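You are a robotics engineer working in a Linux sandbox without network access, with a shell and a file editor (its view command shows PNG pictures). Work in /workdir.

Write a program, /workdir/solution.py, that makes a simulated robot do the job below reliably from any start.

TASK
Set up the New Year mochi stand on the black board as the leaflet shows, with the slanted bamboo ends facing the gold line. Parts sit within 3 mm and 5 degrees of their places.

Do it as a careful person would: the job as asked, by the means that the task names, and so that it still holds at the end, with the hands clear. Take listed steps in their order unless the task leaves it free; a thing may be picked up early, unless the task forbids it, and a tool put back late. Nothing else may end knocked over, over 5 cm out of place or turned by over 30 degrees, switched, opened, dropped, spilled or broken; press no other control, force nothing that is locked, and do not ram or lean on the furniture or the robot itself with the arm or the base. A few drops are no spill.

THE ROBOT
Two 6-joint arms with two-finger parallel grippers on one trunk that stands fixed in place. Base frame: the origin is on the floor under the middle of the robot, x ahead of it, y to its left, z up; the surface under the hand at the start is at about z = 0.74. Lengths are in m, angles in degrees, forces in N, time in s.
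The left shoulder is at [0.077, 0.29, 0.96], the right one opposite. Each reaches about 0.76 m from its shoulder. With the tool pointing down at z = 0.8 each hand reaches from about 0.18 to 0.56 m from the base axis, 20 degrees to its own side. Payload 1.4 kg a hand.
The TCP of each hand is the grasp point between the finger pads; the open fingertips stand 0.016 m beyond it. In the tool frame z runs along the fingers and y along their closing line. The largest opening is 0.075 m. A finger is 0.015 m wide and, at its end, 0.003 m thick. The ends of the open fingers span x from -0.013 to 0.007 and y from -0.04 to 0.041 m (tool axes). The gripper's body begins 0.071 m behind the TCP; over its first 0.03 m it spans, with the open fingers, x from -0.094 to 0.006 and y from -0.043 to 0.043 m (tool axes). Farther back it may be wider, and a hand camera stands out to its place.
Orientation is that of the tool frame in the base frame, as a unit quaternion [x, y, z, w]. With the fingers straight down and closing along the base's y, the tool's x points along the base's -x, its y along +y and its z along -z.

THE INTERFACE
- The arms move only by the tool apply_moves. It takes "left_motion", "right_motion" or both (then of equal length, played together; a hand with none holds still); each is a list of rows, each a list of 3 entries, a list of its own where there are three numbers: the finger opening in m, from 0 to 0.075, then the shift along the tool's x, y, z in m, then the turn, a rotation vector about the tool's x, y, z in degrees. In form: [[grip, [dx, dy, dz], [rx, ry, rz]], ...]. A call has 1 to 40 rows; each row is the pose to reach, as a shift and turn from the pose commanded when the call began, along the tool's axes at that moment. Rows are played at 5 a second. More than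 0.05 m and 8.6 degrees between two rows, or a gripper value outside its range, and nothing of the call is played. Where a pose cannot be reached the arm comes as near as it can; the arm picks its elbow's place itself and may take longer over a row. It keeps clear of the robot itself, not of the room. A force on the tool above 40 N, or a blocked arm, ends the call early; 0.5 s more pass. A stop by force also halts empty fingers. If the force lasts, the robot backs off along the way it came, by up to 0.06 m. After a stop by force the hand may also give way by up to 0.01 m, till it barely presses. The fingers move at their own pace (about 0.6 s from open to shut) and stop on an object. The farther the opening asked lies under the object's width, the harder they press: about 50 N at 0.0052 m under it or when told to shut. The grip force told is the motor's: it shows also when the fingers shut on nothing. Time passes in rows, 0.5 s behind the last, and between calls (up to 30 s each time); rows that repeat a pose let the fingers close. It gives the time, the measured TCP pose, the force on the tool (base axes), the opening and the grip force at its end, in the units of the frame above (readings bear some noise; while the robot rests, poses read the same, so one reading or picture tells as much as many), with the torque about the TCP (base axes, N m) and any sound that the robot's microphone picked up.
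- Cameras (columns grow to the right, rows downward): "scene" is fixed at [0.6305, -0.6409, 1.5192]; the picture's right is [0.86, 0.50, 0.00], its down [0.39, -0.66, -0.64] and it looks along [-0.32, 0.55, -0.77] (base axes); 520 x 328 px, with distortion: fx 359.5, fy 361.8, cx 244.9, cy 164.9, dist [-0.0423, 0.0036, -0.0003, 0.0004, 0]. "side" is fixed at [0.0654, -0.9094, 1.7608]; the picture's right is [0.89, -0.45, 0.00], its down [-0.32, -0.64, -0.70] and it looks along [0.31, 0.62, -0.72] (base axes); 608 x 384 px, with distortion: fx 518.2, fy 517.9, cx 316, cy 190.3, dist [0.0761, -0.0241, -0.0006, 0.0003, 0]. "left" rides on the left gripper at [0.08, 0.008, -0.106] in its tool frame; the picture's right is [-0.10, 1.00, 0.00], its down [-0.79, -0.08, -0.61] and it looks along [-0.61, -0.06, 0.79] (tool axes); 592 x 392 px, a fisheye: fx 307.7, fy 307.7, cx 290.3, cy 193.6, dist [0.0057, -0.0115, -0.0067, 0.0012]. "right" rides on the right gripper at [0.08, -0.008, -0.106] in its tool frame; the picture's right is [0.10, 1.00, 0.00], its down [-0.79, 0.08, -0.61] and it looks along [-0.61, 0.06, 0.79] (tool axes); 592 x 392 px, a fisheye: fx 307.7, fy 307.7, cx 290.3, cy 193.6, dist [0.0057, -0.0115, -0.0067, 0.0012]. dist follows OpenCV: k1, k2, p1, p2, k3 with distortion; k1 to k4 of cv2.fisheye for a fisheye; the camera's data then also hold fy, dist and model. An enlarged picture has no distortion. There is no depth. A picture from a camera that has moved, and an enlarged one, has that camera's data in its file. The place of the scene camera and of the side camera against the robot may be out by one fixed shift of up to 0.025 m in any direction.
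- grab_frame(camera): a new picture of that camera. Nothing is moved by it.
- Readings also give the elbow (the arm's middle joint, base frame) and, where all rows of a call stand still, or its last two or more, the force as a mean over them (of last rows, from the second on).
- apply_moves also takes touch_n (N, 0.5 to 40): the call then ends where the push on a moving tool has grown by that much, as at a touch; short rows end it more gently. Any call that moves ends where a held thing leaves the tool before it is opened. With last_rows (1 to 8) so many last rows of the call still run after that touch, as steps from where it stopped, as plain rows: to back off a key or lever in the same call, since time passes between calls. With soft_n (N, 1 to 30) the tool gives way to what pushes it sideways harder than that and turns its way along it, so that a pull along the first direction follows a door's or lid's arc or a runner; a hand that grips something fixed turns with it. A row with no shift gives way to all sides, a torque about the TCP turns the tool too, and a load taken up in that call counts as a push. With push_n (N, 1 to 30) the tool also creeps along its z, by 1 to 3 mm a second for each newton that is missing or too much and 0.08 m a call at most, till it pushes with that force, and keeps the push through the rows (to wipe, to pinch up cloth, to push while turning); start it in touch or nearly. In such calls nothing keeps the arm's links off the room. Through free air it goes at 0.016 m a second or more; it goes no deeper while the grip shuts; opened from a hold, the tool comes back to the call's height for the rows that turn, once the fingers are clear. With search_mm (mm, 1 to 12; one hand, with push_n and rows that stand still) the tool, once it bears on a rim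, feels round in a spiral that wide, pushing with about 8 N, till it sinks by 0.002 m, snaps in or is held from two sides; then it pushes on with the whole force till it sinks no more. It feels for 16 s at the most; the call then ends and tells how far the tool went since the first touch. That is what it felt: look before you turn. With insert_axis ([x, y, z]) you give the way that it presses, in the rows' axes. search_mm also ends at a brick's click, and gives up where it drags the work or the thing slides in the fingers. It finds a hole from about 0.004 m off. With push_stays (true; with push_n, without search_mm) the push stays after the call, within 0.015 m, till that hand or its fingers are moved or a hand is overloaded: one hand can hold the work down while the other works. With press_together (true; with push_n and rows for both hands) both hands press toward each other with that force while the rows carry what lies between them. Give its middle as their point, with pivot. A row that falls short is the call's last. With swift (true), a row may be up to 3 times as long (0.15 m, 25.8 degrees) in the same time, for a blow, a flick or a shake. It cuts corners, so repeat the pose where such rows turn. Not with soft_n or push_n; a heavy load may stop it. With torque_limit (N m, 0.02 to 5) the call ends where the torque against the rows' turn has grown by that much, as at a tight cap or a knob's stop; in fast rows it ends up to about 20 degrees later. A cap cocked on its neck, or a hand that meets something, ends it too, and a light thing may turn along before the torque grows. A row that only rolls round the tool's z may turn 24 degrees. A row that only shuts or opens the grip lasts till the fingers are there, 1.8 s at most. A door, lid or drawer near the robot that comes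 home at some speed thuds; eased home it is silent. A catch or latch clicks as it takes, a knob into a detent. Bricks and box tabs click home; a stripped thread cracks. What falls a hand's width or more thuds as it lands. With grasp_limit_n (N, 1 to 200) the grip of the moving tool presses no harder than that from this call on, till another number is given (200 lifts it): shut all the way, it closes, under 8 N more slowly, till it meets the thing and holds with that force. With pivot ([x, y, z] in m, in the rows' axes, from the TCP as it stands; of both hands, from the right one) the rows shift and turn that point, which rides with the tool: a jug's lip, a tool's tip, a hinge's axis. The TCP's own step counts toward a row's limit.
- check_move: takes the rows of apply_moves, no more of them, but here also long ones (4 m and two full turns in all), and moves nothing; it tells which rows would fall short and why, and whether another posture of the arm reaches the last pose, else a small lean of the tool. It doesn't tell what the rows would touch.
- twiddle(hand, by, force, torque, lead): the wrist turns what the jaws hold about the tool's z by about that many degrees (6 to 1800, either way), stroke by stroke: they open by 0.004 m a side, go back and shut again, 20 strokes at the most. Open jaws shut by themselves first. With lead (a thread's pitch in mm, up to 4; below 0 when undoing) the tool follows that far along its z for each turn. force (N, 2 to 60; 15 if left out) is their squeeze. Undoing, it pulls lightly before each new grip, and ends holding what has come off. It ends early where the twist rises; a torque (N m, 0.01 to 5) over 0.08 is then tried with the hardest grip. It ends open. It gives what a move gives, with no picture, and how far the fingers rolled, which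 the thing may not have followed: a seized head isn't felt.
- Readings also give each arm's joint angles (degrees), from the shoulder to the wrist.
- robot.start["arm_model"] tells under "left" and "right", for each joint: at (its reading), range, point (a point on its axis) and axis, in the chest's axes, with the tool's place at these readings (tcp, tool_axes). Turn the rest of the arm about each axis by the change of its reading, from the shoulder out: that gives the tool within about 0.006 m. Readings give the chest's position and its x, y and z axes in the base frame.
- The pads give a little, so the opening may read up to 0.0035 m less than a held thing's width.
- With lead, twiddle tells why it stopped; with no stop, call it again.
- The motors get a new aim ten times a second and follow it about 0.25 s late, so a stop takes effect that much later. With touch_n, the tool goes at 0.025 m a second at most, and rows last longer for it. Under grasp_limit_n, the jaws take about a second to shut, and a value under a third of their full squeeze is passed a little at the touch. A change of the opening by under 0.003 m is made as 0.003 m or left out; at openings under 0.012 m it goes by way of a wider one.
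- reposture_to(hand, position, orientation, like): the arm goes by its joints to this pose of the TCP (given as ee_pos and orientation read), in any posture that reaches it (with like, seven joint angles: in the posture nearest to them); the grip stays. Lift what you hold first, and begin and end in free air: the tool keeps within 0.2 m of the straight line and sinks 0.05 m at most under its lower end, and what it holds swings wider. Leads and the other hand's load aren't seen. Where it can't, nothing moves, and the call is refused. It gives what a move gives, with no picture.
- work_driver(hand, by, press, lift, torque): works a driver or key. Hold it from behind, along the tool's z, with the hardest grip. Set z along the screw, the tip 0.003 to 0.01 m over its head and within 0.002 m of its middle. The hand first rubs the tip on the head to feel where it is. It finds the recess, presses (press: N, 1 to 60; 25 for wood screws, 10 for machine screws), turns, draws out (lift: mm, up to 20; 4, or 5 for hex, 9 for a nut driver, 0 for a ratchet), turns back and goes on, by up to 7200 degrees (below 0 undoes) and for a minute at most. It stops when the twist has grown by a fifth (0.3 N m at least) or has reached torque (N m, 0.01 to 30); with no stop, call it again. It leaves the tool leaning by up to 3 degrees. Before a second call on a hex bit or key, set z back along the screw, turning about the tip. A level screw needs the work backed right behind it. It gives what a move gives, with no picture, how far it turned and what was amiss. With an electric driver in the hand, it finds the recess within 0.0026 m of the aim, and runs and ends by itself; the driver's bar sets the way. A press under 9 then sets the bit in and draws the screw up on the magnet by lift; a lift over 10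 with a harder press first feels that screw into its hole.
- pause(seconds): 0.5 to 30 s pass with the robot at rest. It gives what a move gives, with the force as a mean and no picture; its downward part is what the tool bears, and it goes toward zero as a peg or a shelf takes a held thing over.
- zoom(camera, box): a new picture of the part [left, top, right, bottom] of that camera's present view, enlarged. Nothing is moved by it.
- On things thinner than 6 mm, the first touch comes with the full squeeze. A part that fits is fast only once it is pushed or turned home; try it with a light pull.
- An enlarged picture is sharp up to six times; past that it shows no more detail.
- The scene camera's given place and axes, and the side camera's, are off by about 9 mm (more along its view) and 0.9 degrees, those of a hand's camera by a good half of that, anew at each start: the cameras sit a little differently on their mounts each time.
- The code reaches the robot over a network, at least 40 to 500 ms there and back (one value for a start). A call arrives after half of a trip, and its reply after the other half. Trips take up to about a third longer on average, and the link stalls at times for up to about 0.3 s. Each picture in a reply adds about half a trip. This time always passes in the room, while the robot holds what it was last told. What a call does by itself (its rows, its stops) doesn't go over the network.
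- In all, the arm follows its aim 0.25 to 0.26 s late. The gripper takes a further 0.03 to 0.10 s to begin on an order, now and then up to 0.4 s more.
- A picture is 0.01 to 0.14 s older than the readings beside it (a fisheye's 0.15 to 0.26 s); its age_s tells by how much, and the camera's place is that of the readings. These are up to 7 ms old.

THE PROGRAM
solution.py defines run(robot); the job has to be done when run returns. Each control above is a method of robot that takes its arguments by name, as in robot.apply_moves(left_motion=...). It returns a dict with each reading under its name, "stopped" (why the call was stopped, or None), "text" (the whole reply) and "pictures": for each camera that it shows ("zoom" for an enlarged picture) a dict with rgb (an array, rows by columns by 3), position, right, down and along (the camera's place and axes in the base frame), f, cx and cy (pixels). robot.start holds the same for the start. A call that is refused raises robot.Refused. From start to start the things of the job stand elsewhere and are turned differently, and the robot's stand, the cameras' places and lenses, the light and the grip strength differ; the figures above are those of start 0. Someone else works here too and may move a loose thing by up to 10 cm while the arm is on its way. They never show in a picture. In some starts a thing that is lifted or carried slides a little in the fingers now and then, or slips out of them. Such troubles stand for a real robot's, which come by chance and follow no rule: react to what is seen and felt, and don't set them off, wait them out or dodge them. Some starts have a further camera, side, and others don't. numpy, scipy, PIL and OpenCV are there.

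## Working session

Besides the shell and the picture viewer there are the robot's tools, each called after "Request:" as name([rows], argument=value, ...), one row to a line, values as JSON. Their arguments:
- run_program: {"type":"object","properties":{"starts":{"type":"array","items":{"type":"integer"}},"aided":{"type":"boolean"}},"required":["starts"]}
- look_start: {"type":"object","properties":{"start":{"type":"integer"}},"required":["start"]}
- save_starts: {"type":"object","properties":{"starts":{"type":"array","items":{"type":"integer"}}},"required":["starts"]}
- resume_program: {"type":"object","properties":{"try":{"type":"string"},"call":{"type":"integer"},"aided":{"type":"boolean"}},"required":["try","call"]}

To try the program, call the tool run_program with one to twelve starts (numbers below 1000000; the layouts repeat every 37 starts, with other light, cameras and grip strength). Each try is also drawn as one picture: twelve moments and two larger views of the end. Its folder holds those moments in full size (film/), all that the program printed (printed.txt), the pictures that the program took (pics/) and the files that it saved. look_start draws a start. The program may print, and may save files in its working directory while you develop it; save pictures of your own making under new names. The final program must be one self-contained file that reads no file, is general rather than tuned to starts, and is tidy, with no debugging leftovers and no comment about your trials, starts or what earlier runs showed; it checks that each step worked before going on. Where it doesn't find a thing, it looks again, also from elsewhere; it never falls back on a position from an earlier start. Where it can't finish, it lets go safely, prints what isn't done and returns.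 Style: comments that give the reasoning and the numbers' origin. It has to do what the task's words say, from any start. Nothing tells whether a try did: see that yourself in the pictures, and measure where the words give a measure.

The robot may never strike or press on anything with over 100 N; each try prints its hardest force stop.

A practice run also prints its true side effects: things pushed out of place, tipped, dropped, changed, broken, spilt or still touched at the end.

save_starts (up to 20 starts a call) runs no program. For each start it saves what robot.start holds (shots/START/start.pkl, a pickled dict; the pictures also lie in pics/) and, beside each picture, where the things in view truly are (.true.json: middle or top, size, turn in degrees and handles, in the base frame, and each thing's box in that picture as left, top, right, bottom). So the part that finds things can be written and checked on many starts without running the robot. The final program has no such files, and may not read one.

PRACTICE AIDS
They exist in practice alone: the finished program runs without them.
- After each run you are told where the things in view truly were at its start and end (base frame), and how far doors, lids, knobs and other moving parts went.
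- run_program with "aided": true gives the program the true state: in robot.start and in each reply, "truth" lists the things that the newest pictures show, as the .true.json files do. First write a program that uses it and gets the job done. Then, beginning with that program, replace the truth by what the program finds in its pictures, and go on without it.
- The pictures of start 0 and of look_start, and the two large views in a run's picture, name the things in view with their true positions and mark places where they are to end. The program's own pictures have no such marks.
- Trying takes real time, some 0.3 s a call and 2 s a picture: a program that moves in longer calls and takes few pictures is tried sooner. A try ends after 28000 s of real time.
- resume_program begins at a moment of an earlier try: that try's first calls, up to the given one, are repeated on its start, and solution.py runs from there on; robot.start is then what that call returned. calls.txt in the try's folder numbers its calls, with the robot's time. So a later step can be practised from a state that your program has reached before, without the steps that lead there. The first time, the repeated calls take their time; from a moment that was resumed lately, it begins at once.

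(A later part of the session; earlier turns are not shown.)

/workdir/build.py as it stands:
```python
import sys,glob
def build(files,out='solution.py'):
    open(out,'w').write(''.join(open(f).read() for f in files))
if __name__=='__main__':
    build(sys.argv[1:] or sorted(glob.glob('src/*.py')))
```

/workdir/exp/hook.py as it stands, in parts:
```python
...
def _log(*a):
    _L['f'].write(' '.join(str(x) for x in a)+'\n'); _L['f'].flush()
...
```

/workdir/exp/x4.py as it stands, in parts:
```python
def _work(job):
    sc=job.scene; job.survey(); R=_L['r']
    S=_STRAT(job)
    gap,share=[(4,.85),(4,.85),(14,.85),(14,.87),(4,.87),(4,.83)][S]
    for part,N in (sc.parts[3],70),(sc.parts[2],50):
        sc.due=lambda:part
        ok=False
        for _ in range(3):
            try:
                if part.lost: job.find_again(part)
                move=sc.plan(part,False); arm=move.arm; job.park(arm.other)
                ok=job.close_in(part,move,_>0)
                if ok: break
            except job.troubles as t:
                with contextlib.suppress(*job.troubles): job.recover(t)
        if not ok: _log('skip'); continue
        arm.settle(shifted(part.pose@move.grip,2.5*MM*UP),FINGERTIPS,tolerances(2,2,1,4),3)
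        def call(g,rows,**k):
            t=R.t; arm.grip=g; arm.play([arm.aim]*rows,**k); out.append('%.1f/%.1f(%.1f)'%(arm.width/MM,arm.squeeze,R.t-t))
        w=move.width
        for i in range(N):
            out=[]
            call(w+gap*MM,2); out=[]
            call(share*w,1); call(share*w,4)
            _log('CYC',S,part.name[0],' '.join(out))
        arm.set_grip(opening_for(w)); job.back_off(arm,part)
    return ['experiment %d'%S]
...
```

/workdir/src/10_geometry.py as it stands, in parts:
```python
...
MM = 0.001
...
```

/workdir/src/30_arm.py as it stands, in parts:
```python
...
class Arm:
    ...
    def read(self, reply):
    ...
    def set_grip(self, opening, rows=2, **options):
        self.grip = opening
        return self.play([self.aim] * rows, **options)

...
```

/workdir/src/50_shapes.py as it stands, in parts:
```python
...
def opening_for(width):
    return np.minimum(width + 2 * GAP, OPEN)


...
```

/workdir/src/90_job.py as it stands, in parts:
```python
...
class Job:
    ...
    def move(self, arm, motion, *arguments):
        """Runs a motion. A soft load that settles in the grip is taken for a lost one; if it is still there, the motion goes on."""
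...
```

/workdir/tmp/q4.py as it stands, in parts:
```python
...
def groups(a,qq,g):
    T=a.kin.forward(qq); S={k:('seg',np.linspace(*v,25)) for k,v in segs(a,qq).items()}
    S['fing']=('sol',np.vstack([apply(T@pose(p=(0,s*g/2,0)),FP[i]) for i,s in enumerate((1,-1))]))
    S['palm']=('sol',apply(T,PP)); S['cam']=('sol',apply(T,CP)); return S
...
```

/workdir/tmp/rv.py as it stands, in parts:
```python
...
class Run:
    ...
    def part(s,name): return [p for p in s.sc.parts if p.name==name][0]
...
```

```bash
cd /workdir && cat > tmp/g5.py <<'EOF'
import re,sys,glob
# list gripper width/force through each mochi hold
for d in sys.argv[1:]:
    txt=open(d+'/calls_text.txt').read().split('--- ')[1:]
    log=open(d+'/log.txt').read()
    for m in re.finditer(r'PLAN (large|small) mochi @(\d+) t\d+ (left|right)',log):
        n0=int(m.group(2)); side=m.group(3); out=[]; on=False
        for c in txt[n0:n0+60]:
            h=c.split('\n')[0]; n=int(h.split()[0])
            g=re.search(side+r'_motion=(\d+) rows, last \[([\d.]+)',h)
            if not g: continue
            w=float(re.search(side+r'_gripper_width: ([\d.]+)',c).group(1))*1e3; f=float(re.search(side+r'_grasp_force: ([\d.]+)',c).group(1))
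            if float(g.group(2))<0.03: on=True
            elif on: break
            if on: out.append('%.1f/%.1f%s'%(w,f,'!' if 'left the tool' in c else ''))
        if out: print(d[5:],m.group(1)[0],n0,' '.join(out))
EOF
python3 tmp/g5.py runs/023_* runs/024_* | cut -c1-200
```

```text
023_start0 l 187 51.7/2.0 48.3/3.5 48.3/4.2 48.3/3.4 48.3/3.4 48.3/3.6 48.3/3.5 48.3/3.9 48.3/4.1 48.3/3.6 48.3/3.6
023_start0 s 213 37.9/2.5 37.9/2.8 37.9/2.1 37.9/1.7 37.9/2.2 37.9/2.0 37.9/1.9 37.9/2.2 37.9/2.1
023_start16 l 70 49.7/5.9 49.0/2.7 49.0/3.3 49.0/2.9 49.0/2.9 49.0/2.3 49.0/3.0 49.0/2.5
023_start16 s 93 37.4/2.8 37.4/3.4 37.4/2.7 37.4/2.9 37.4/3.1 37.4/2.8
023_start18 l 80 49.8/14.2 47.2/4.0 47.2/4.3 47.2/4.3 47.0/3.6 47.0/3.5 47.0/3.6 47.2/4.3 47.2/4.4 47.2/3.7 47.2/4.0
023_start18 s 107 37.2/2.6 37.2/2.8 37.2/2.9 37.2/3.2 37.2/3.0 37.2/3.0 37.2/3.0 37.2/2.7 37.2/2.7 37.2/3.2 37.2/3.2 37.2/2.8 37.2/2.5 37.2/2.9 37.2/3.1 37.2/2.9 37.2/3.0
023_start2 l 68 50.7/1.4 50.8/2.1 50.8/1.6 34.4/0.0! 16.2/0.0 0.0/24.4 0.0/24.5 0.0/24.1
023_start2 l 86 51.2/2.1 51.2/2.0 51.2/2.1 51.2/2.0 51.2/2.1 51.2/2.3 51.2/2.0 51.2/2.3 51.2/1.3 51.2/1.9 51.2/2.1 51.2/2.1 51.2/2.2 51.2/1.9 51.2/1.9 51.2/2.1
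023_start2 s 119 49.6/2.4 49.6/2.7 39.8/7.6 38.6/2.4 38.6/2.2 38.6/2.8 38.6/2.3 38.6/2.5 38.6/2.5
023_start3 l 65 49.0/9.6 47.2/3.5 47.2/3.6 47.2/3.1 47.2/3.2 47.2/3.2 47.2/3.7 47.2/3.1 47.2/3.6 47.2/3.5 47.2/3.7 47.2/3.0 47.2/3.7 47.2/3.4 47.2/3.4 47.2/3.5 46.8/3.1
023_start3 l 80 47.2/3.2 47.2/3.7 47.2/3.1 47.2/3.6 47.2/3.5 47.2/3.7 47.2/3.0 47.2/3.7 47.2/3.4 47.2/3.4 47.2/3.5 46.8/3.1
023_start3 l 100 50.0/2.5 50.0/2.2 50.0/2.7 50.0/2.9 50.0/2.9 50.0/2.9 50.0/2.9 50.0/2.8 50.0/2.8 50.0/3.8
023_start3 s 127 35.3/3.7 35.3/4.5 35.3/3.9 35.3/4.0 35.3/4.2 35.3/4.2 35.3/4.0 35.3/3.8 35.3/4.6 35.3/4.3
023_start5 l 66 49.8/5.3 49.5/3.4 49.5/3.1 49.5/3.2 49.5/3.0 49.5/3.4 49.5/2.8 49.5/3.0 49.5/3.4 49.5/3.4
023_start5 s 92 35.6/3.8 35.6/4.0 35.6/3.4 35.6/3.9 35.6/3.9 35.6/3.5 35.6/4.2 35.6/4.1 35.6/3.3 35.6/3.6 35.6/3.0 35.6/3.7 35.6/3.5 35.6/3.5 35.6/3.7 35.6/3.7 35.6/3.5
023_start8 l 73 50.9/7.7 50.2/2.2 50.2/2.9 50.2/2.6 50.2/3.2 50.2/3.0 50.2/2.8
023_start8 l 80 50.9/7.7 50.2/2.2 50.2/2.9 50.2/2.6 50.2/3.2 50.2/3.0 50.2/2.8
023_start8 s 100 41.4/2.0 37.4/5.0 37.0/3.1 36.9/2.8 36.9/3.1 36.9/2.9 36.9/2.4 36.9/2.8
023_start9 l 93 50.9/1.6 50.9/2.1 50.9/2.1 50.9/2.5 50.9/2.0 50.9/2.3
023_start9 l 114 51.8/1.8 47.0/5.2 47.0/5.5 47.0/5.5 47.0/5.5 47.0/5.0 47.0/4.5 47.0/5.2 47.0/5.9 47.0/5.5 47.0/5.0 47.0/5.5 47.0/5.1 47.0/4.6 47.0/5.2 47.0/4.7 47.0/5.2
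023_start9 s 150 36.2/4.5 36.2/4.4 36.2/4.1 36.2/4.0 36.2/4.0 36.2/4.9 36.2/4.1 36.2/3.6 36.2/4.0 36.2/4.1
023_start9 s 156 36.2/4.5 36.2/4.4 36.2/4.1 36.2/4.0 36.2/4.0 36.2/4.9 36.2/4.1 36.2/3.6 36.2/4.0 36.2/4.1
024_start1 l 75 51.5/10.1 49.9/2.8 49.9/3.0 49.9/3.1 49.9/2.2 49.9/3.0 49.9/2.7 49.9/3.1 49.9/3.2 49.9/3.3 49.9/2.5
024_start1 s 102 41.1/1.8 41.1/2.0 36.7/3.8 36.7/3.8 36.7/3.7 36.7/3.6 36.7/3.6 36.7/3.9 36.7/4.0 36.7/3.7
024_start1 s 127 36.9/2.9 36.9/2.6 36.9/2.6 36.9/2.8 36.9/2.8 36.9/2.6
024_start10 l 68 50.5/1.7 50.5/1.9 50.5/1.9 50.5/2.7 50.5/2.4 50.5/2.0 50.5/1.7 50.5/2.7 50.5/1.9 50.6/1.9
024_start10 s 94 39.2/2.7 39.2/2.6 21.7/0.1! 2.8/0.0 0.0/41.8 0.0/42.1 0.0/41.9
024_start10 s 110 36.6/2.4 36.6/2.7 36.6/3.1 36.6/2.4 36.6/2.7
024_start10 s 128 39.1/1.4 39.2/1.6 39.2/1.9 39.2/2.4 39.2/2.0 39.2/2.3 39.2/2.1 39.2/2.2 39.2/1.8
024_start11 l 66 50.4/1.1 40.6/12.4 38.4/7.1 38.5/7.4 38.5/7.9 38.5/7.1 38.5/7.2 38.5/7.7 38.5/7.7 38.5/7.2 38.5/7.5 38.5/7.2
024_start12 l 63 49.9/12.4 46.0/4.2 46.3/4.7 46.3/4.7 46.3/4.3 46.3/4.4 46.3/4.5 46.3/4.9 46.3/4.0 46.3/4.5 46.3/4.2 46.3/4.2 46.3/4.4 46.3/4.3 46.3/4.4 46.3/3.8 46.3/4.6 46.3/4.2
024_start12 s 101 37.4/3.0 37.4/2.9 37.4/2.9 37.4/3.7 37.4/3.0 37.4/3.0
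024_start4 l 90 49.8/4.3 49.6/2.6 49.6/3.2 49.6/2.9 49.6/2.7 49.6/3.0 49.6/2.9 49.6/2.4 49.6/2.9
024_start4 s 113 38.0/2.0 38.0/2.7 38.0/2.5 38.0/2.2 38.0/2.6 38.0/2.3
024_start4 s 133 37.8/2.7 37.8/2.8 37.8/2.7 37.8/3.0 37.8/2.5 37.8/2.8 37.8/2.8
024_start5 l 79 50.5/8.5 49.5/3.5 49.5/3.3 49.5/3.4 49.5/3.7 49.5/3.3 49.5/3.4 49.5/3.8 49.5/3.5 49.5/3.1 49.5/3.5
024_start5 s 106 38.0/1.9 38.0/1.7 38.0/1.9 38.0/1.3 38.0/2.1 38.0/1.9 38.0/1.6 38.0/1.6 38.0/1.7 38.0/1.6
024_start7 l 70 50.4/2.2 41.6/8.6 39.0/6.3 39.0/7.5 39.0/7.6 39.0/7.2 39.0/7.1 39.0/7.0
024_start7 s 95 38.5/2.2 38.5/2.5 38.5/2.1 38.5/2.3 38.5/2.5 38.5/2.4 38.5/2.1
024_start7 s 117 36.4/2.4 36.4/2.6 36.4/3.0 36.4/2.9 36.4/2.7 36.4/2.7
024_start7 s 136 36.9/1.9 36.9/2.5 36.9/2.2 33.3/6.3 33.3/5.5 33.3/5.6 33.3/5.9 33.3/5.5 33.3/5.8 33.3/5.4 33.3/5.9
024_start7 s 149 33.3/5.5 33.3/5.6 33.3/5.9 33.3/5.5 33.3/5.8 33.3/5.4 33.3/5.9
024_start7 s 152 33.3/5.6 33.3/5.9 33.3/5.5 33.3/5.8 33.3/5.4 33.3/5.9
```

```bash
cd /workdir && grep -l "check_move" runs/*/calls.txt | head -3; grep -l check_move exp/* tmp/*.py 2>/dev/null | head; for d in runs/02[3-8]_*; do python3 - $d <<'EOF'
import sys,re
d=sys.argv[1]
t=open(d+'/calls_text.txt').read().split('--- ')[1:]
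ts=[(c.split()[1],float(re.search(r'time_s: ([\d.]+)',c).group(1))) for c in t if 'time_s' in c]
g=[b[1]-a[1] for a,b in zip(ts,ts[1:]) if b[0] in('grab_frame','zoom')]
print(d[5:],'%.1f'%min(g),end='; ')
EOF
done
```

```text
runs/003_start15/calls.txt
runs/009_start1/calls.txt
runs/009_start11/calls.txt
exp/e6.py
exp/probe.py
tmp/e5.pyTraceback (most recent call last):
  File "<stdin>", line 6, in <module>
ValueError: min() iterable argument is empty
Traceback (most recent call last):
  File "<stdin>", line 6, in <module>
ValueError: min() iterable argument is empty
Traceback (most recent call last):
  File "<stdin>", line 6, in <module>
ValueError: min() iterable argument is empty
Traceback (most recent call last):
  File "<stdin>", line 6, in <module>
ValueError: min() iterable argument is empty
Traceback (most recent call last):
  File "<stdin>", line 6, in <module>
ValueError: min() iterable argument is empty
Traceback (most recent call last):
  File "<stdin>", line 6, in <module>
ValueError: min() iterable argument is empty
Traceback (most recent call last):
  File "<stdin>", line 6, in <module>
ValueError: min() iterable argument is empty
Traceback (most recent call last):
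  File "<stdin>", line 6, in <module>
ValueError: min() iterable argument is empty
Traceback (most recent call last):
  File "<stdin>", line 6, in <module>
ValueError: min() iterable argument is empty
Traceback (most recent call last):
  File "<stdin>", line 6, in <module>
ValueError: min() iterable argument is empty
Traceback (most recent call last):
  File "<stdin>", line 6, in <module>
ValueError: min() iterable argument is empty
Traceback (most recent call last):
  File "<stdin>", line 6, in <module>
ValueError: min() iterable argument is empty
Traceback (most recent call last):
  File "<stdin>", line 6, in <module>
ValueError: min() iterable argument is empty
Traceback (most recent call last):
  File "<stdin>", line 6, in <module>
ValueError: min() iterable argument is empty
Traceback (most recent call last):
  File "<stdin>", line 6, in <module>
ValueError: min() iterable argument is empty
Traceback (most recent call last):
  File "<stdin>", line 6, in <module>
ValueError: min() iterable argument is empty
Traceback (most recent call last):
  File "<stdin>", line 6, in <module>
ValueError: min() iterable argument is empty
Traceback (most recent call last):
  File "<stdin>", line 6, in <module>
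ValueError: min() iterable argument is empty
Traceback (most recent call last):
  File "<stdin>", line 6, in <module>
ValueError: min() iterable argument is empty
Traceback (most recent call last):
  File "<stdin>", line 6, in <module>
ValueError: min() iterable argument is empty
Traceback (most recent call last):
  File "<stdin>", line 6, in <module>
ValueError: min() iterable argument is empty
Traceback (most recent call last):
  File "<stdin>", line 6, in <module>
ValueError: min() iterable argument is empty
Traceback (most recent call last):
  File "<stdin>", line 6, in <module>
ValueError: min() iterable argument is empty
Traceback (most recent call last):
  File "<stdin>", line 6, in <module>
ValueError: min() iterable argument is empty
Traceback (most recent call last):
  File "<stdin>", line 6, in <module>
ValueError: min() iterable argument is empty
Traceback (most recent call last):
  File "<stdin>", line 6, in <module>
ValueError: min() iterable argument is empty
Traceback (most recent call last):
  File "<stdin>", line 6, in <module>
ValueError: min() iterable argument is empty
Traceback (most recent call last):
  File "<stdin>", line 6, in <module>
ValueError: min() iterable argument is empty
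Traceback (most recent call last):
  File "<stdin>", line 6, in <module>
ValueError: min() iterable argument is empty
Traceback (most recent call last):
  File "<stdin>", line 6, in <module>
ValueError: min() iterable argument is empty
Traceback (most recent call last):
  File "<stdin>", line 6, in <module>
ValueError: min() iterable argument is empty
Traceback (most recent call last):
  File "<stdin>", line 6, in <module>
ValueError: min() iterable argument is empty
Traceback (most recent call last):
  File "<stdin>", line 6, in <module>
ValueError: min() iterable argument is empty
Traceback (most recent call last):
  File "<stdin>", line 6, in <module>
ValueError: min() iterable argument is empty
Traceback (most recent call last):
  File "<stdin>", line 6, in <module>
ValueError: min() iterable argument is empty
Traceback (most recent call last):
  File "<stdin>", line 6, in <module>
ValueError: min() iterable argument is empty
Traceback (most recent call last):
  File "<stdin>", line 6, in <module>
ValueError: min() iterable argument is empty
Traceback (most recent call last):
  File "<stdin>", line 6, in <module>
ValueError: min() iterable argument is empty
Traceback (most recent call last):
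  File "<stdin>", line 6, in <module>
ValueError: min() iterable argument is empty
Traceback (most recent call last):
  File "<stdin>", line 6, in <module>
ValueError: min() iterable argument is empty
```

```bash
cd /workdir && grep -n -B1 -A3 check_move exp/probe.py exp/e6.py | cut -c1-220 | head -20; grep -A1 -B1 check_move runs/009_start1/calls.txt | head -8 | cut -c1-160; sed -n 1,12p runs/028_start111/calls.txt | cut -c1-140; grep -A6 -m1 "grab_frame" runs/028_start111/calls_text.txt | cut -c1-200
```

```text
exp/probe.py-28-        gl,gr=rng.choice([0.003,0.02,0.075]),rng.choice([0.003,0.075])
exp/probe.py:29:        try: r=robot.check_move(left_motion=rows(L,PL,float(gl)),right_motion=rows(Rr,PR,float(gr)))
exp/probe.py-30-        except robot.Refused as e: print(e); continue
exp/probe.py-31-        out.append(dict(kind=kind,PL=PL,PR=PR,gl=gl,gr=gr,text=r['text']))
exp/probe.py-32-    pickle.dump(out,open('probe.pkl','wb'))
--
exp/e6.py-18-    go(R,G); S=shifted(K,-.12*K[:3,2]); print(L.room(L.joints_for(S))/DEG); go(L,S)
exp/e6.py:19:    r=robot.check_move(left_motion=[[.017,[0,0,d],[0,0,0]] for d in np.arange(.08,.19,.005)]); print(r['text'][:900])
exp/e6.py:20:    r=robot.check_move(left_motion=[[.017,[0,0,.12],[0,0,0]]]+[[.017,[0,d,.12],[0,0,0]] for d in np.sign(K[0,1])*-np.arange(0,.06,.004)]); print(r['text'][:900])
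26 57.5 s apply_moves
27 57.6 s check_move
28 57.7 s check_move
1 1.6 s reposture_to
2 4.9 s apply_moves
3 5.8 s reposture_to
4 9.6 s apply_moves
5 9.8 s grab_frame
6 12.1 s apply_moves
7 12.3 s grab_frame
8 16.0 s apply_moves
9 16.2 s grab_frame
10 18.7 s apply_moves
11 18.9 s grab_frame
12 23.9 s apply_moves
--- 5 grab_frame camera=left
taken
--- 6 apply_moves left_motion=7 rows, last [0.075, -0.0523, -0.0776, -0.0047, 3.699, -22.115, 9.3837]
time_s: 12.1
left_ee_pos: [0.3627, 0.3786, 0.9993]
left_orientation: [0.0, 0.972, 0.002, 0.234]
left_contact_force: [2.6, 1.6, 2.3]
```

```bash
cd /workdir && python3 - <<'EOF'
s=open('exp/x4.py').read()
a=s.index("        w=move.width\n"); b=s.index("        arm.set_grip(opening_for(w))")
s=s[:a]+'''        w=w0=move.width; est=[w]*3
        for i in range(N):
            V='ABCDE'[i%5]; out=[]
            call(w+5*MM,1,grasp_limit_n=3); out=[]
            lim,g,rows,then={'A':(3,0,3,3),'B':(3,0,1,1),'C':(3,w-.2*w0,1,1),'D':(4,w-.2*w0,1,1),'E':(2.2,w-.2*w0,10,2.2)}[V]
            call(g,rows,grasp_limit_n=lim); call(g,2,grasp_limit_n=then); call(g,3)
            _log('CYC',V,part.name[0],'%.1f'%(w/MM),' '.join(out))
            if arm.width<.4*w0: break
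            est.append(arm.width+min(arm.squeeze,4)*1.5*MM+max(arm.squeeze-4,0)*MM+3.3*MM); w=min(w0,np.median(est[-5:]))
'''+s[b:]
s=s.replace("(sc.parts[3],70),(sc.parts[2],50)","(sc.parts[3],70),(sc.parts[2],70)")
open('exp/x5.py','w').write(s)
EOF
python3 build.py src/*.py exp/hook.py exp/x5.py
```

```text
(no output)
```

Request:
run_program(starts=[111,114,118,121])

```text
start 111: the program ran to its end; ended at 834 s after 599 calls; force stops 0; side effects: none; picture: runs/029_start111/film.png
truly, at the start (base frame, m): wooden pedestal middle [0.487, 0.238, 0.764], turned 9.0 degrees; offering dish middle [0.378, 0.134, 0.753], turned -95.0 degrees; large round mochi middle [0.345, -0.281, 0.751], turned -64.0 degrees; small round mochi middle [0.45, -0.319, 0.749], turned 103.0 degrees; little orange middle [0.328, -0.056, 0.752], turned 90.0 degrees; paper fan middle [0.547, -0.341, 0.827], turned -122.0 degrees; bamboo posy middle [0.321, 0.301, 0.791], turned -132.0 degrees; bamboo posy middle [0.348, -0.434, 0.791], turned -126.0 degrees; stone holder middle [0.548, -0.341, 0.757], turned -122.0 degrees; teacup lid middle [0.32, -0.74, 0.755], turned 90.0 degrees; lacquer board middle [0.458, -0.095, 0.756], turned -90.0 degrees
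truly, at the end (base frame, m): wooden pedestal middle [0.487, 0.238, 0.764], turned 9.0 degrees; offering dish middle [0.378, 0.134, 0.753], turned -95.0 degrees; large round mochi middle [0.341, -0.28, 0.751], turned -54.0 degrees; small round mochi middle [0.456, -0.32, 0.749], turned 94.0 degrees; little orange middle [0.328, -0.056, 0.752], turned 90.0 degrees; paper fan middle [0.547, -0.341, 0.827], turned -122.0 degrees; bamboo posy middle [0.321, 0.301, 0.791], turned -132.0 degrees; bamboo posy middle [0.348, -0.434, 0.791], turned -126.0 degrees; stone holder middle [0.548, -0.341, 0.757], turned -122.0 degrees; lacquer board middle [0.458, -0.095, 0.756], turned -90.0 degrees; thumb nut middle [0.352, 0.535, 0.749], turned 90.0 degrees; thumb nut middle [0.352, 0.615, 0.749], turned 90.0 degrees; wooden pusher middle [0.442, 0.515, 0.768], turned 90.0 degrees; wooden pusher middle [0.442, 0.6, 0.768], turned 90.0 degrees; wooden pusher middle [0.522, 0.565, 0.768], turned 90.0 degrees; mochi stand leaflet middle [0.727, -0.187, 0.873], turned -87.0 degrees
experiment 0

start 114: the program ran to its end; ended at 754 s after 602 calls; force stops 0; side effects: none; picture: runs/029_start114/film.png
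truly, at the start (base frame, m): wooden pedestal middle [0.399, 0.427, 0.764], turned 128.0 degrees; offering dish middle [0.565, 0.303, 0.753], turned -111.0 degrees; large round mochi middle [0.35, -0.227, 0.751], turned 178.0 degrees; small round mochi middle [0.606, -0.316, 0.749], turned 107.0 degrees; little orange middle [0.314, 0.037, 0.752], turned -41.0 degrees; paper fan middle [0.493, -0.303, 0.827], turned -117.0 degrees; bamboo posy middle [0.389, 0.219, 0.791], turned -6.0 degrees; bamboo posy middle [0.316, -0.108, 0.791], turned 9.0 degrees; lacquer board middle [0.458, 0.005, 0.756], turned -90.0 degrees; stone holder middle [0.494, -0.303, 0.757], turned -117.0 degrees; mochi stand leaflet middle [0.735, -0.005, 0.873], turned -89.0 degrees; wooden pusher middle [0.442, 0.615, 0.768], turned 90.0 degrees
truly, at the end (base frame, m): wooden pedestal middle [0.399, 0.427, 0.764], turned 128.0 degrees; offering dish middle [0.565, 0.303, 0.753], turned -111.0 degrees; large round mochi middle [0.35, -0.227, 0.751], turned 178.0 degrees; small round mochi middle [0.603, -0.311, 0.749], turned 108.0 degrees; little orange middle [0.314, 0.037, 0.752], turned -41.0 degrees; paper fan middle [0.493, -0.303, 0.827], turned -117.0 degrees; bamboo posy middle [0.389, 0.219, 0.791], turned -6.0 degrees; bamboo posy middle [0.316, -0.108, 0.791], turned 9.0 degrees; stone holder middle [0.494, -0.303, 0.757], turned -117.0 degrees; lacquer board middle [0.458, 0.005, 0.756], turned -90.0 degrees; thumb nut middle [0.352, 0.635, 0.749], turned 90.0 degrees; thumb nut middle [0.352, 0.715, 0.749], turned 90.0 degrees; wooden pusher middle [0.442, 0.615, 0.768], turned 90.0 degrees; wooden pusher middle [0.442, 0.7, 0.768], turned 90.0 degrees; wooden pusher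 middle [0.522, 0.665, 0.768], turned 90.0 degrees; teacup lid middle [0.32, -0.64, 0.755], turned 90.0 degrees
experiment 2

start 118: the program ran to its end; ended at 906 s after 599 calls; force stops 0; side effects: ny large broken; picture: runs/029_start118/film.png
truly, at the start (base frame, m): wooden pedestal middle [0.448, 0.345, 0.764], turned -73.0 degrees; offering dish middle [0.338, 0.34, 0.753], turned -81.0 degrees; large round mochi middle [0.412, -0.438, 0.751], turned 53.0 degrees; small round mochi middle [0.325, -0.284, 0.749], turned -18.0 degrees; little orange middle [0.338, -0.167, 0.752], turned 81.0 degrees; paper fan middle [0.547, -0.241, 0.827], turned -110.0 degrees; bamboo posy middle [0.316, 0.003, 0.791], turned 118.0 degrees; bamboo posy middle [0.342, -0.071, 0.791], turned -13.0 degrees; lacquer board middle [0.458, -0.045, 0.756], turned -90.0 degrees; stone holder middle [0.548, -0.241, 0.757], turned -110.0 degrees; mochi stand leaflet middle [0.673, 0.043, 0.873], turned -82.0 degrees
truly, at the end (base frame, m): wooden pedestal middle [0.448, 0.345, 0.764], turned -73.0 degrees; offering dish middle [0.338, 0.34, 0.753], turned -81.0 degrees; large round mochi middle [0.41, -0.44, 0.751], turned 59.0 degrees; small round mochi middle [0.322, -0.283, 0.749], turned -20.0 degrees; little orange middle [0.338, -0.167, 0.752], turned 81.0 degrees; paper fan middle [0.547, -0.241, 0.827], turned -110.0 degrees; bamboo posy middle [0.316, 0.003, 0.791], turned 118.0 degrees; bamboo posy middle [0.342, -0.071, 0.791], turned -13.0 degrees; stone holder middle [0.548, -0.241, 0.757], turned -110.0 degrees; teacup lid middle [0.32, -0.69, 0.755], turned 90.0 degrees; thumb nut middle [0.352, 0.585, 0.749], turned 90.0 degrees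; thumb nut middle [0.352, 0.665, 0.749], turned 90.0 degrees; wooden pusher middle [0.442, 0.565, 0.768], turned 90.0 degrees; wooden pusher middle [0.442, 0.65, 0.768], turned 90.0 degrees; wooden saucer middle [0.42, -0.78, 0.748], turned 90.0 degrees; blue teacup middle [0.29, -0.8, 0.773], turned 90.0 degrees
experiment 3

start 121: the program ran to its end; ended at 801 s after 601 calls; force stops 0; side effects: none; picture: runs/029_start121/film.png
truly, at the start (base frame, m): wooden pedestal middle [0.385, 0.189, 0.764], turned -107.0 degrees; offering dish middle [0.506, 0.368, 0.753], turned -80.0 degrees; large round mochi middle [0.397, -0.375, 0.751], turned -114.0 degrees; small round mochi middle [0.294, -0.103, 0.749], turned 179.0 degrees; little orange middle [0.509, -0.293, 0.752], turned -86.0 degrees; paper fan middle [0.587, -0.32, 0.827], turned -114.0 degrees; bamboo posy middle [0.361, 0.274, 0.791], turned 72.0 degrees; bamboo posy middle [0.32, -0.208, 0.791], turned -25.0 degrees; lacquer board middle [0.458, -0.045, 0.756], turned -90.0 degrees; stone holder middle [0.589, -0.32, 0.757], turned -114.0 degrees; mochi stand leaflet middle [0.696, 0.019, 0.873], turned -86.0 degrees
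truly, at the end (base frame, m): wooden pedestal middle [0.385, 0.189, 0.764], turned -107.0 degrees; offering dish middle [0.506, 0.368, 0.753], turned -80.0 degrees; large round mochi middle [0.403, -0.38, 0.751], turned -127.0 degrees; small round mochi middle [0.294, -0.109, 0.749], turned 165.0 degrees; little orange middle [0.509, -0.293, 0.752], turned -86.0 degrees; paper fan middle [0.587, -0.32, 0.827], turned -114.0 degrees; bamboo posy middle [0.361, 0.274, 0.791], turned 72.0 degrees; bamboo posy middle [0.32, -0.208, 0.791], turned -25.0 degrees; stone holder middle [0.589, -0.32, 0.757], turned -114.0 degrees; thumb nut middle [0.352, 0.585, 0.749], turned 90.0 degrees; thumb nut middle [0.352, 0.665, 0.749], turned 90.0 degrees; wooden pusher middle [0.442, 0.565, 0.768], turned 90.0 degrees; teacup lid middle [0.32, -0.69, 0.755], turned 90.0 degrees; wooden pusher middle [0.442, 0.65, 0.768], turned 90.0 degrees; lacquer board middle [0.458, -0.045, 0.756], turned -90.0 degrees; wooden pusher middle [0.522, 0.615, 0.768], turned 90.0 degrees
experiment 4
```

```bash
cd /workdir; cat > tmp/c5.py <<'EOF'
import re,sys,glob,collections,numpy as np
S=collections.defaultdict(list)
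for d in sorted(glob.glob('runs/%s_*'%sys.argv[1])):
    for l in open(d+'/log.txt'):
        if l.startswith('CYC'):
            f=l.split(); v=[tuple(map(float,re.match(r'([\d.]+)/([\d.]+)',x).groups())) for x in f[4:]]
            if v[-1][0]>15: S[f[1],f[2]].append((d[-3:],float(f[3]),v))
for k in sorted(S):
    L=S[k]; F=np.array([(v[-1][1]+v[-2][1])/2 if abs(v[-1][0]-v[-2][0])<.3 else v[-1][1] for _,w,v in L]); D=np.array([w-v[-1][0] for _,w,v in L])
    print(k,len(L),'force pct',np.round(np.percentile(F,[0,10,50,90,100]),1),'depth',np.round(np.percentile(D,[0,10,50,90,100]),1))
    for d,w,v in L:
        if w-min(x[0] for x in v)>11 or abs(v[-1][0]-v[-2][0])>1 or (v[0][0]-v[1][0]>2.5 and v[0][1]<2.5) or v[1][0]-v[0][0]>1: print('     ',d,w,' '.join('%.1f/%.1f'%x for x in v))
EOF
python3 tmp/c5.py 029 | head -120
```

```text
('A', 'l') 56 force pct [1.4 2.2 2.9 4.2 4.8] depth [ 5.2  7.   7.6  9.3 13.1]
      111 57.0 52.5/1.8 48.3/4.3 48.3/3.6
      111 56.9 52.2/1.1 48.0/4.5 48.0/3.8
      111 57.0 52.0/1.5 48.0/4.5 47.8/5.0
      111 55.6 50.3/1.7 46.2/4.9 46.2/4.5
      114 56.4 51.0/1.0 46.5/4.7 46.5/4.2
      118 56.3 43.2/2.4 43.2/2.8 43.2/2.5
      121 57.0 52.0/2.2 52.0/1.7 48.0/4.4
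      121 55.7 50.6/1.7 46.4/3.8 46.4/4.3
('A', 's') 56 force pct [2.2 2.7 3.5 4.  4.3] depth [4.8 5.2 7.3 7.8 8. ]
('B', 'l') 56 force pct [1.1 1.4 2.4 3.  3.8] depth [4.  5.2 7.2 7.8 8.3]
      114 55.8 52.4/1.6 48.7/2.6 48.7/2.2
      118 49.8 45.0/1.7 41.6/3.1 41.6/3.7
      118 49.4 45.0/1.3 41.3/3.8 41.3/3.1
      121 56.0 52.0/1.8 48.2/2.6 48.4/2.7
      121 55.5 50.6/1.9 47.2/4.0 47.2/3.6
('B', 's') 56 force pct [1.2 2.7 3.5 4.  4.4] depth [3.4 6.4 7.3 7.9 8. ]
      111 43.0 38.2/2.1 35.0/4.2 35.0/4.0
      114 43.0 38.4/2.0 35.0/4.3 35.0/3.4
      114 43.0 38.5/2.0 35.0/3.7 35.0/3.5
      118 43.0 38.2/1.7 35.1/3.7 35.1/4.9
      121 43.0 39.8/2.0 36.4/4.0 36.4/4.0
('C', 'l') 56 force pct [1.4 1.5 2.3 3.1 3.7] depth [4.4 5.1 7.  7.9 8.3]
      111 57.0 54.0/2.4 50.3/2.1 50.3/2.0
      114 56.2 52.7/1.6 49.1/3.1 49.1/2.6
      118 49.4 44.7/1.8 41.3/3.2 41.3/3.7
      121 55.7 52.0/2.3 48.2/2.8 48.2/3.1
('C', 's') 56 force pct [1.9 2.8 3.5 4.  4.6] depth [4.8 5.9 7.3 7.8 8.1]
      111 43.0 40.0/1.6 36.5/3.8 36.5/3.6
      114 43.0 38.3/0.9 34.9/4.2 34.9/3.6
      118 43.0 38.5/1.8 35.1/4.1 35.1/4.8
      121 43.0 39.6/2.1 36.2/3.7 36.2/3.6
('D', 'l') 56 force pct [0.1 1.8 2.6 3.2 3.9] depth [ 5.3  6.   7.3  8.1 11. ]
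      111 56.2 52.5/2.1 49.0/2.1 49.0/3.3
      114 56.4 52.2/1.9 48.6/3.0 48.6/2.8
      114 56.2 52.7/1.2 49.1/2.9 49.1/2.7
      114 55.8 51.9/1.7 48.4/2.8 48.4/3.5
      114 56.1 52.0/2.2 48.4/2.8 48.4/2.2
      118 57.0 50.2/7.6 44.7/12.0 46.0/0.1
      118 50.2 45.5/1.3 42.1/3.2 42.1/3.0
      118 49.9 45.5/2.1 42.1/3.9 42.1/3.5
      118 49.4 45.0/1.8 41.6/3.5 41.6/2.8
      121 57.0 54.0/1.9 50.2/3.1 50.2/2.5
('D', 's') 56 force pct [2.5 3.1 3.6 4.4 6.4] depth [4.8 6.6 7.5 8.  9.7]
      111 43.0 39.5/2.2 36.2/4.1 36.2/3.8
      111 43.0 38.2/1.3 35.0/4.3 35.0/4.6
      118 43.0 37.2/1.8 34.1/4.9 34.1/5.0
      121 43.0 39.8/1.9 36.4/4.3 36.4/3.3
      121 43.0 39.8/2.1 36.4/3.5 36.4/4.5
('E', 'l') 56 force pct [1.2 1.6 2.4 4.1 5.8] depth [ 5.   5.3  7.2  9.1 11.2]
      111 56.2 51.5/1.8 51.5/1.1 47.0/4.1
      118 56.7 42.9/2.5 45.5/2.1 45.5/1.0
      121 55.3 50.2/1.9 50.2/1.7 46.4/5.8
('E', 's') 56 force pct [1.5 2.  3.4 5.1 5.4] depth [4.2 5.  7.3 8.7 9.2]
```

```bash
cd /workdir && python3 - <<'EOF'
s=open('exp/x5.py').read()
a=s.index("            V='ABCDE'"); b=s.index("            _log('CYC'")
s=s[:a]+'''            V='FGH'[i%3]; out=[]
            call(w+14*MM,1)
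            if V!='G': call(w+5*MM,1,grasp_limit_n=3)
            out=[]
            call(0,1,grasp_limit_n=2.3 if V=='H' else 3); call(0,2,grasp_limit_n=1); call(0,2)
'''+s[b:]
s=s.replace("(sc.parts[3],70),(sc.parts[2],70)","(sc.parts[3],60),(sc.parts[2],60)")
open('exp/x6.py','w').write(s)
EOF
python3 build.py src/*.py exp/hook.py exp/x6.py
```

```text
(no output)
```

Request:
run_program(starts=[81,48,114,118])

```text
start 81: the program ran to its end; ended at 697 s after 599 calls; force stops 0; side effects: none; picture: runs/030_start81/film.png
truly, at the start (base frame, m): wooden pedestal middle [0.448, 0.345, 0.764], turned -73.0 degrees; offering dish middle [0.338, 0.34, 0.753], turned -81.0 degrees; large round mochi middle [0.412, -0.438, 0.751], turned 53.0 degrees; small round mochi middle [0.325, -0.284, 0.749], turned -18.0 degrees; little orange middle [0.338, -0.167, 0.752], turned 81.0 degrees; paper fan middle [0.547, -0.241, 0.827], turned -110.0 degrees; bamboo posy middle [0.316, 0.003, 0.791], turned 118.0 degrees; bamboo posy middle [0.342, -0.071, 0.791], turned -13.0 degrees; lacquer board middle [0.458, -0.045, 0.756], turned -90.0 degrees; stone holder middle [0.548, -0.241, 0.757], turned -110.0 degrees; mochi stand leaflet middle [0.673, 0.043, 0.873], turned -82.0 degrees
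truly, at the end (base frame, m): wooden pedestal middle [0.448, 0.345, 0.764], turned -73.0 degrees; offering dish middle [0.338, 0.34, 0.753], turned -81.0 degrees; large round mochi middle [0.417, -0.438, 0.751], turned 37.0 degrees; small round mochi middle [0.33, -0.274, 0.749], turned -24.0 degrees; little orange middle [0.338, -0.167, 0.752], turned 81.0 degrees; paper fan middle [0.547, -0.241, 0.827], turned -110.0 degrees; bamboo posy middle [0.316, 0.003, 0.791], turned 118.0 degrees; bamboo posy middle [0.342, -0.071, 0.791], turned -13.0 degrees; stone holder middle [0.548, -0.241, 0.757], turned -110.0 degrees; teacup lid middle [0.32, -0.69, 0.755], turned 90.0 degrees; thumb nut middle [0.352, 0.585, 0.749], turned 90.0 degrees; thumb nut middle [0.352, 0.665, 0.749], turned 90.0 degrees; wooden pusher middle [0.442, 0.565, 0.768], turned 90.0 degrees; wooden pusher middle [0.442, 0.65, 0.768], turned 90.0 degrees; wooden saucer middle [0.42, -0.78, 0.748], turned 90.0 degrees; blue teacup middle [0.29, -0.8, 0.773], turned 90.0 degrees
experiment 3

start 48: the program ran to its end; ended at 880 s after 599 calls; force stops 0; side effects: ny small broken; picture: runs/030_start48/film.png
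truly, at the start (base frame, m): wooden pedestal middle [0.371, 0.409, 0.764], turned -151.0 degrees; offering dish middle [0.452, 0.243, 0.753], turned -99.0 degrees; large round mochi middle [0.449, -0.217, 0.751], turned -18.0 degrees; small round mochi middle [0.533, -0.242, 0.749], turned 176.0 degrees; little orange middle [0.475, -0.37, 0.752], turned -43.0 degrees; paper fan middle [0.638, -0.27, 0.827], turned -95.0 degrees; bamboo posy middle [0.369, 0.022, 0.791], turned -75.0 degrees; bamboo posy middle [0.546, -0.368, 0.791], turned 27.0 degrees; teacup lid middle [0.37, -0.64, 0.755], turned 90.0 degrees; thumb nut middle [0.402, 0.635, 0.749], turned 90.0 degrees; blue teacup middle [0.34, -0.75, 0.773], turned 90.0 degrees; wooden pusher middle [0.492, 0.615, 0.768], turned 90.0 degrees; thumb nut middle [0.402, 0.715, 0.749], turned 90.0 degrees; wooden pusher middle [0.492, 0.7, 0.768], turned 90.0 degrees; wooden saucer middle [0.47, -0.73, 0.748], turned 90.0 degrees; wooden pusher middle [0.572, 0.665, 0.768], turned 90.0 degrees
truly, at the end (base frame, m): wooden pedestal middle [0.371, 0.409, 0.764], turned -151.0 degrees; offering dish middle [0.452, 0.243, 0.753], turned -99.0 degrees; large round mochi middle [0.45, -0.217, 0.751], turned -20.0 degrees; small round mochi middle [0.537, -0.245, 0.749], turned 178.0 degrees; little orange middle [0.475, -0.37, 0.752], turned -43.0 degrees; paper fan middle [0.638, -0.27, 0.827], turned -95.0 degrees; bamboo posy middle [0.369, 0.022, 0.791], turned -75.0 degrees; bamboo posy middle [0.546, -0.368, 0.791], turned 27.0 degrees; stone holder middle [0.639, -0.271, 0.757], turned -95.0 degrees; lacquer board middle [0.508, 0.005, 0.756], turned -90.0 degrees; thumb nut middle [0.402, 0.635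, 0.749], turned 90.0 degrees; thumb nut middle [0.402, 0.715, 0.749], turned 90.0 degrees; wooden pusher middle [0.492, 0.615, 0.768], turned 90.0 degrees; wooden pusher middle [0.492, 0.7, 0.768], turned 90.0 degrees; mochi stand leaflet middle [0.709, 0.115, 0.873], turned -87.0 degrees; teacup lid middle [0.37, -0.64, 0.755], turned 90.0 degrees
experiment 5

start 114: the program ran to its end; ended at 698 s after 602 calls; force stops 0; side effects: none; picture: runs/030_start114/film.png
truly, at the start (base frame, m): wooden pedestal middle [0.399, 0.427, 0.764], turned 128.0 degrees; offering dish middle [0.565, 0.303, 0.753], turned -111.0 degrees; large round mochi middle [0.35, -0.227, 0.751], turned 178.0 degrees; small round mochi middle [0.606, -0.316, 0.749], turned 107.0 degrees; little orange middle [0.314, 0.037, 0.752], turned -41.0 degrees; paper fan middle [0.493, -0.303, 0.827], turned -117.0 degrees; bamboo posy middle [0.389, 0.219, 0.791], turned -6.0 degrees; bamboo posy middle [0.316, -0.108, 0.791], turned 9.0 degrees; lacquer board middle [0.458, 0.005, 0.756], turned -90.0 degrees; stone holder middle [0.494, -0.303, 0.757], turned -117.0 degrees; mochi stand leaflet middle [0.735, -0.005, 0.873], turned -89.0 degrees; wooden pusher middle [0.442, 0.615, 0.768], turned 90.0 degrees
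truly, at the end (base frame, m): wooden pedestal middle [0.399, 0.427, 0.764], turned 128.0 degrees; offering dish middle [0.565, 0.303, 0.753], turned -111.0 degrees; large round mochi middle [0.35, -0.227, 0.751], turned 177.0 degrees; small round mochi middle [0.599, -0.315, 0.749], turned 109.0 degrees; little orange middle [0.314, 0.037, 0.752], turned -41.0 degrees; paper fan middle [0.493, -0.303, 0.827], turned -117.0 degrees; bamboo posy middle [0.389, 0.219, 0.791], turned -6.0 degrees; bamboo posy middle [0.316, -0.108, 0.791], turned 9.0 degrees; stone holder middle [0.494, -0.303, 0.757], turned -117.0 degrees; lacquer board middle [0.458, 0.005, 0.756], turned -90.0 degrees; thumb nut middle [0.352, 0.635, 0.749], turned 90.0 degrees; wooden pusher middle [0.442, 0.615, 0.768], turned 90.0 degrees; thumb nut middle [0.352, 0.715, 0.749], turned 90.0 degrees; wooden pusher middle [0.442, 0.7, 0.768], turned 90.0 degrees; wooden pusher middle [0.522, 0.665, 0.768], turned 90.0 degrees; teacup lid middle [0.32, -0.64, 0.755], turned 90.0 degrees
experiment 2

start 118: the program ran to its end; ended at 805 s after 549 calls; force stops 0; side effects: ny small broken; picture: runs/030_start118/film.png
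truly, at the start (base frame, m): wooden pedestal middle [0.448, 0.345, 0.764], turned -73.0 degrees; offering dish middle [0.338, 0.34, 0.753], turned -81.0 degrees; large round mochi middle [0.412, -0.438, 0.751], turned 53.0 degrees; small round mochi middle [0.325, -0.284, 0.749], turned -18.0 degrees; little orange middle [0.338, -0.167, 0.752], turned 81.0 degrees; paper fan middle [0.547, -0.241, 0.827], turned -110.0 degrees; bamboo posy middle [0.316, 0.003, 0.791], turned 118.0 degrees; bamboo posy middle [0.342, -0.071, 0.791], turned -13.0 degrees; lacquer board middle [0.458, -0.045, 0.756], turned -90.0 degrees; stone holder middle [0.548, -0.241, 0.757], turned -110.0 degrees; mochi stand leaflet middle [0.673, 0.043, 0.873], turned -82.0 degrees
truly, at the end (base frame, m): wooden pedestal middle [0.448, 0.345, 0.764], turned -73.0 degrees; offering dish middle [0.338, 0.34, 0.753], turned -81.0 degrees; large round mochi middle [0.414, -0.444, 0.751], turned 59.0 degrees; small round mochi middle [0.311, -0.253, 0.749], turned -27.0 degrees; little orange middle [0.338, -0.167, 0.752], turned 81.0 degrees; paper fan middle [0.547, -0.241, 0.827], turned -110.0 degrees; bamboo posy middle [0.316, 0.003, 0.791], turned 118.0 degrees; bamboo posy middle [0.342, -0.071, 0.791], turned -13.0 degrees; stone holder middle [0.548, -0.241, 0.757], turned -110.0 degrees; teacup lid middle [0.32, -0.69, 0.755], turned 90.0 degrees; thumb nut middle [0.352, 0.585, 0.749], turned 90.0 degrees; thumb nut middle [0.352, 0.665, 0.749], turned 90.0 degrees; wooden pusher middle [0.442, 0.565, 0.768], turned 90.0 degrees; wooden pusher middle [0.442, 0.65, 0.768], turned 90.0 degrees; wooden saucer middle [0.42, -0.78, 0.748], turned 90.0 degrees; blue teacup middle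 [0.29, -0.8, 0.773], turned 90.0 degrees
experiment 3
```

```bash
cd /workdir; python3 tmp/c5.py 030 | awk '/^\(/{print; n=0; next} n++<7' | head -70
```

```text
('F', 'l') 80 force pct [1.3 1.7 2.3 3.6 4.6] depth [4.4 5.3 6.9 8.4 9.7]
      118 57.0 52.0/1.2 48.6/3.3 48.6/2.4
      118 55.7 51.0/1.5 47.6/3.5 47.6/2.7
      118 55.7 51.2/1.0 47.6/2.8 47.6/2.6
      118 55.6 51.7/2.1 48.1/3.1 48.1/3.2
      118 56.1 51.0/1.4 47.6/3.0 47.6/3.6
      t48 57.0 52.5/1.5 49.0/3.6 49.0/4.4
      t48 57.0 53.1/1.4 49.6/3.1 49.6/2.6
('F', 's') 76 force pct [ 1.8  2.2  3.2  5.6 19. ] depth [ 4.2  4.4  7.6 10.9 12.3]
      114 43.0 38.3/1.9 34.9/3.9 35.0/4.0
      114 43.0 38.4/2.0 35.1/3.9 35.1/4.6
      114 43.0 38.7/1.5 35.3/4.5 35.3/3.6
      114 43.0 38.3/2.1 35.0/3.8 35.0/4.2
      118 39.2 32.5/2.2 27.6/6.2 28.1/5.2
      118 38.9 32.5/2.0 27.3/6.3 28.1/6.1
      118 38.4 28.1/16.8 27.0/6.3 27.6/5.8
('G', 'l') 80 force pct [1.  1.7 2.4 3.4 4.6] depth [2.9 5.3 7.1 8.3 9. ]
      114 56.8 52.8/1.4 49.2/2.9 49.2/2.8
      118 56.8 52.0/0.9 48.6/2.9 48.6/3.0
      118 55.4 51.5/1.1 47.8/2.5 48.1/2.7
      118 55.4 51.7/1.7 48.4/2.5 48.4/2.9
      t81 57.0 52.1/1.4 48.7/3.3 48.7/3.8
('G', 's') 76 force pct [1.6 2.3 3.4 5.2 5.9] depth [ 4.4  4.7  7.5 11.  12.6]
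      118 43.0 31.2/17.6 30.2/5.8 30.4/5.1
      118 39.2 32.2/1.0 28.6/5.0 28.6/5.1
      118 38.9 32.0/1.0 28.3/5.1 28.3/4.8
      118 38.4 28.1/7.2 27.0/5.6 27.3/5.1
      118 37.7 25.5/12.0 25.5/6.8 26.3/5.8
      118 37.4 30.2/1.1 25.7/7.2 26.3/5.9
      118 37.4 30.2/1.8 25.2/6.4 26.0/5.5
('H', 'l') 80 force pct [1.1 1.6 2.2 3.1 4.6] depth [3.6 5.2 6.5 7.6 9.6]
      118 55.6 51.0/1.9 46.0/4.5 46.0/4.8
      118 55.9 51.5/1.1 47.8/3.3 47.8/3.4
      118 55.9 52.0/1.1 48.4/2.2 48.4/2.9
      t48 57.0 53.4/0.8 49.9/3.2 49.9/2.6
      t48 57.0 53.8/1.2 50.2/2.8 50.2/3.0
      t48 57.0 53.4/1.2 49.9/3.2 49.9/2.6
      t48 57.0 53.8/2.4 49.9/2.9 49.9/3.1
('H', 's') 76 force pct [1.  1.9 2.8 5.1 6.1] depth [ 4.   4.4  6.8 10.7 13.3]
      114 43.0 38.7/1.7 34.2/3.9 34.2/4.5
      118 43.0 39.0/1.4 34.6/5.2 34.6/4.9
      118 43.0 37.7/16.7 32.5/18.2 30.9/5.4
      118 41.6 34.1/1.3 28.1/5.7 28.3/6.2
      118 39.8 33.0/1.1 29.1/5.1 29.1/4.5
      118 38.4 31.2/1.7 25.2/18.4 26.5/6.0
      118 37.7 29.9/1.1 25.0/2.7 26.3/5.6
```

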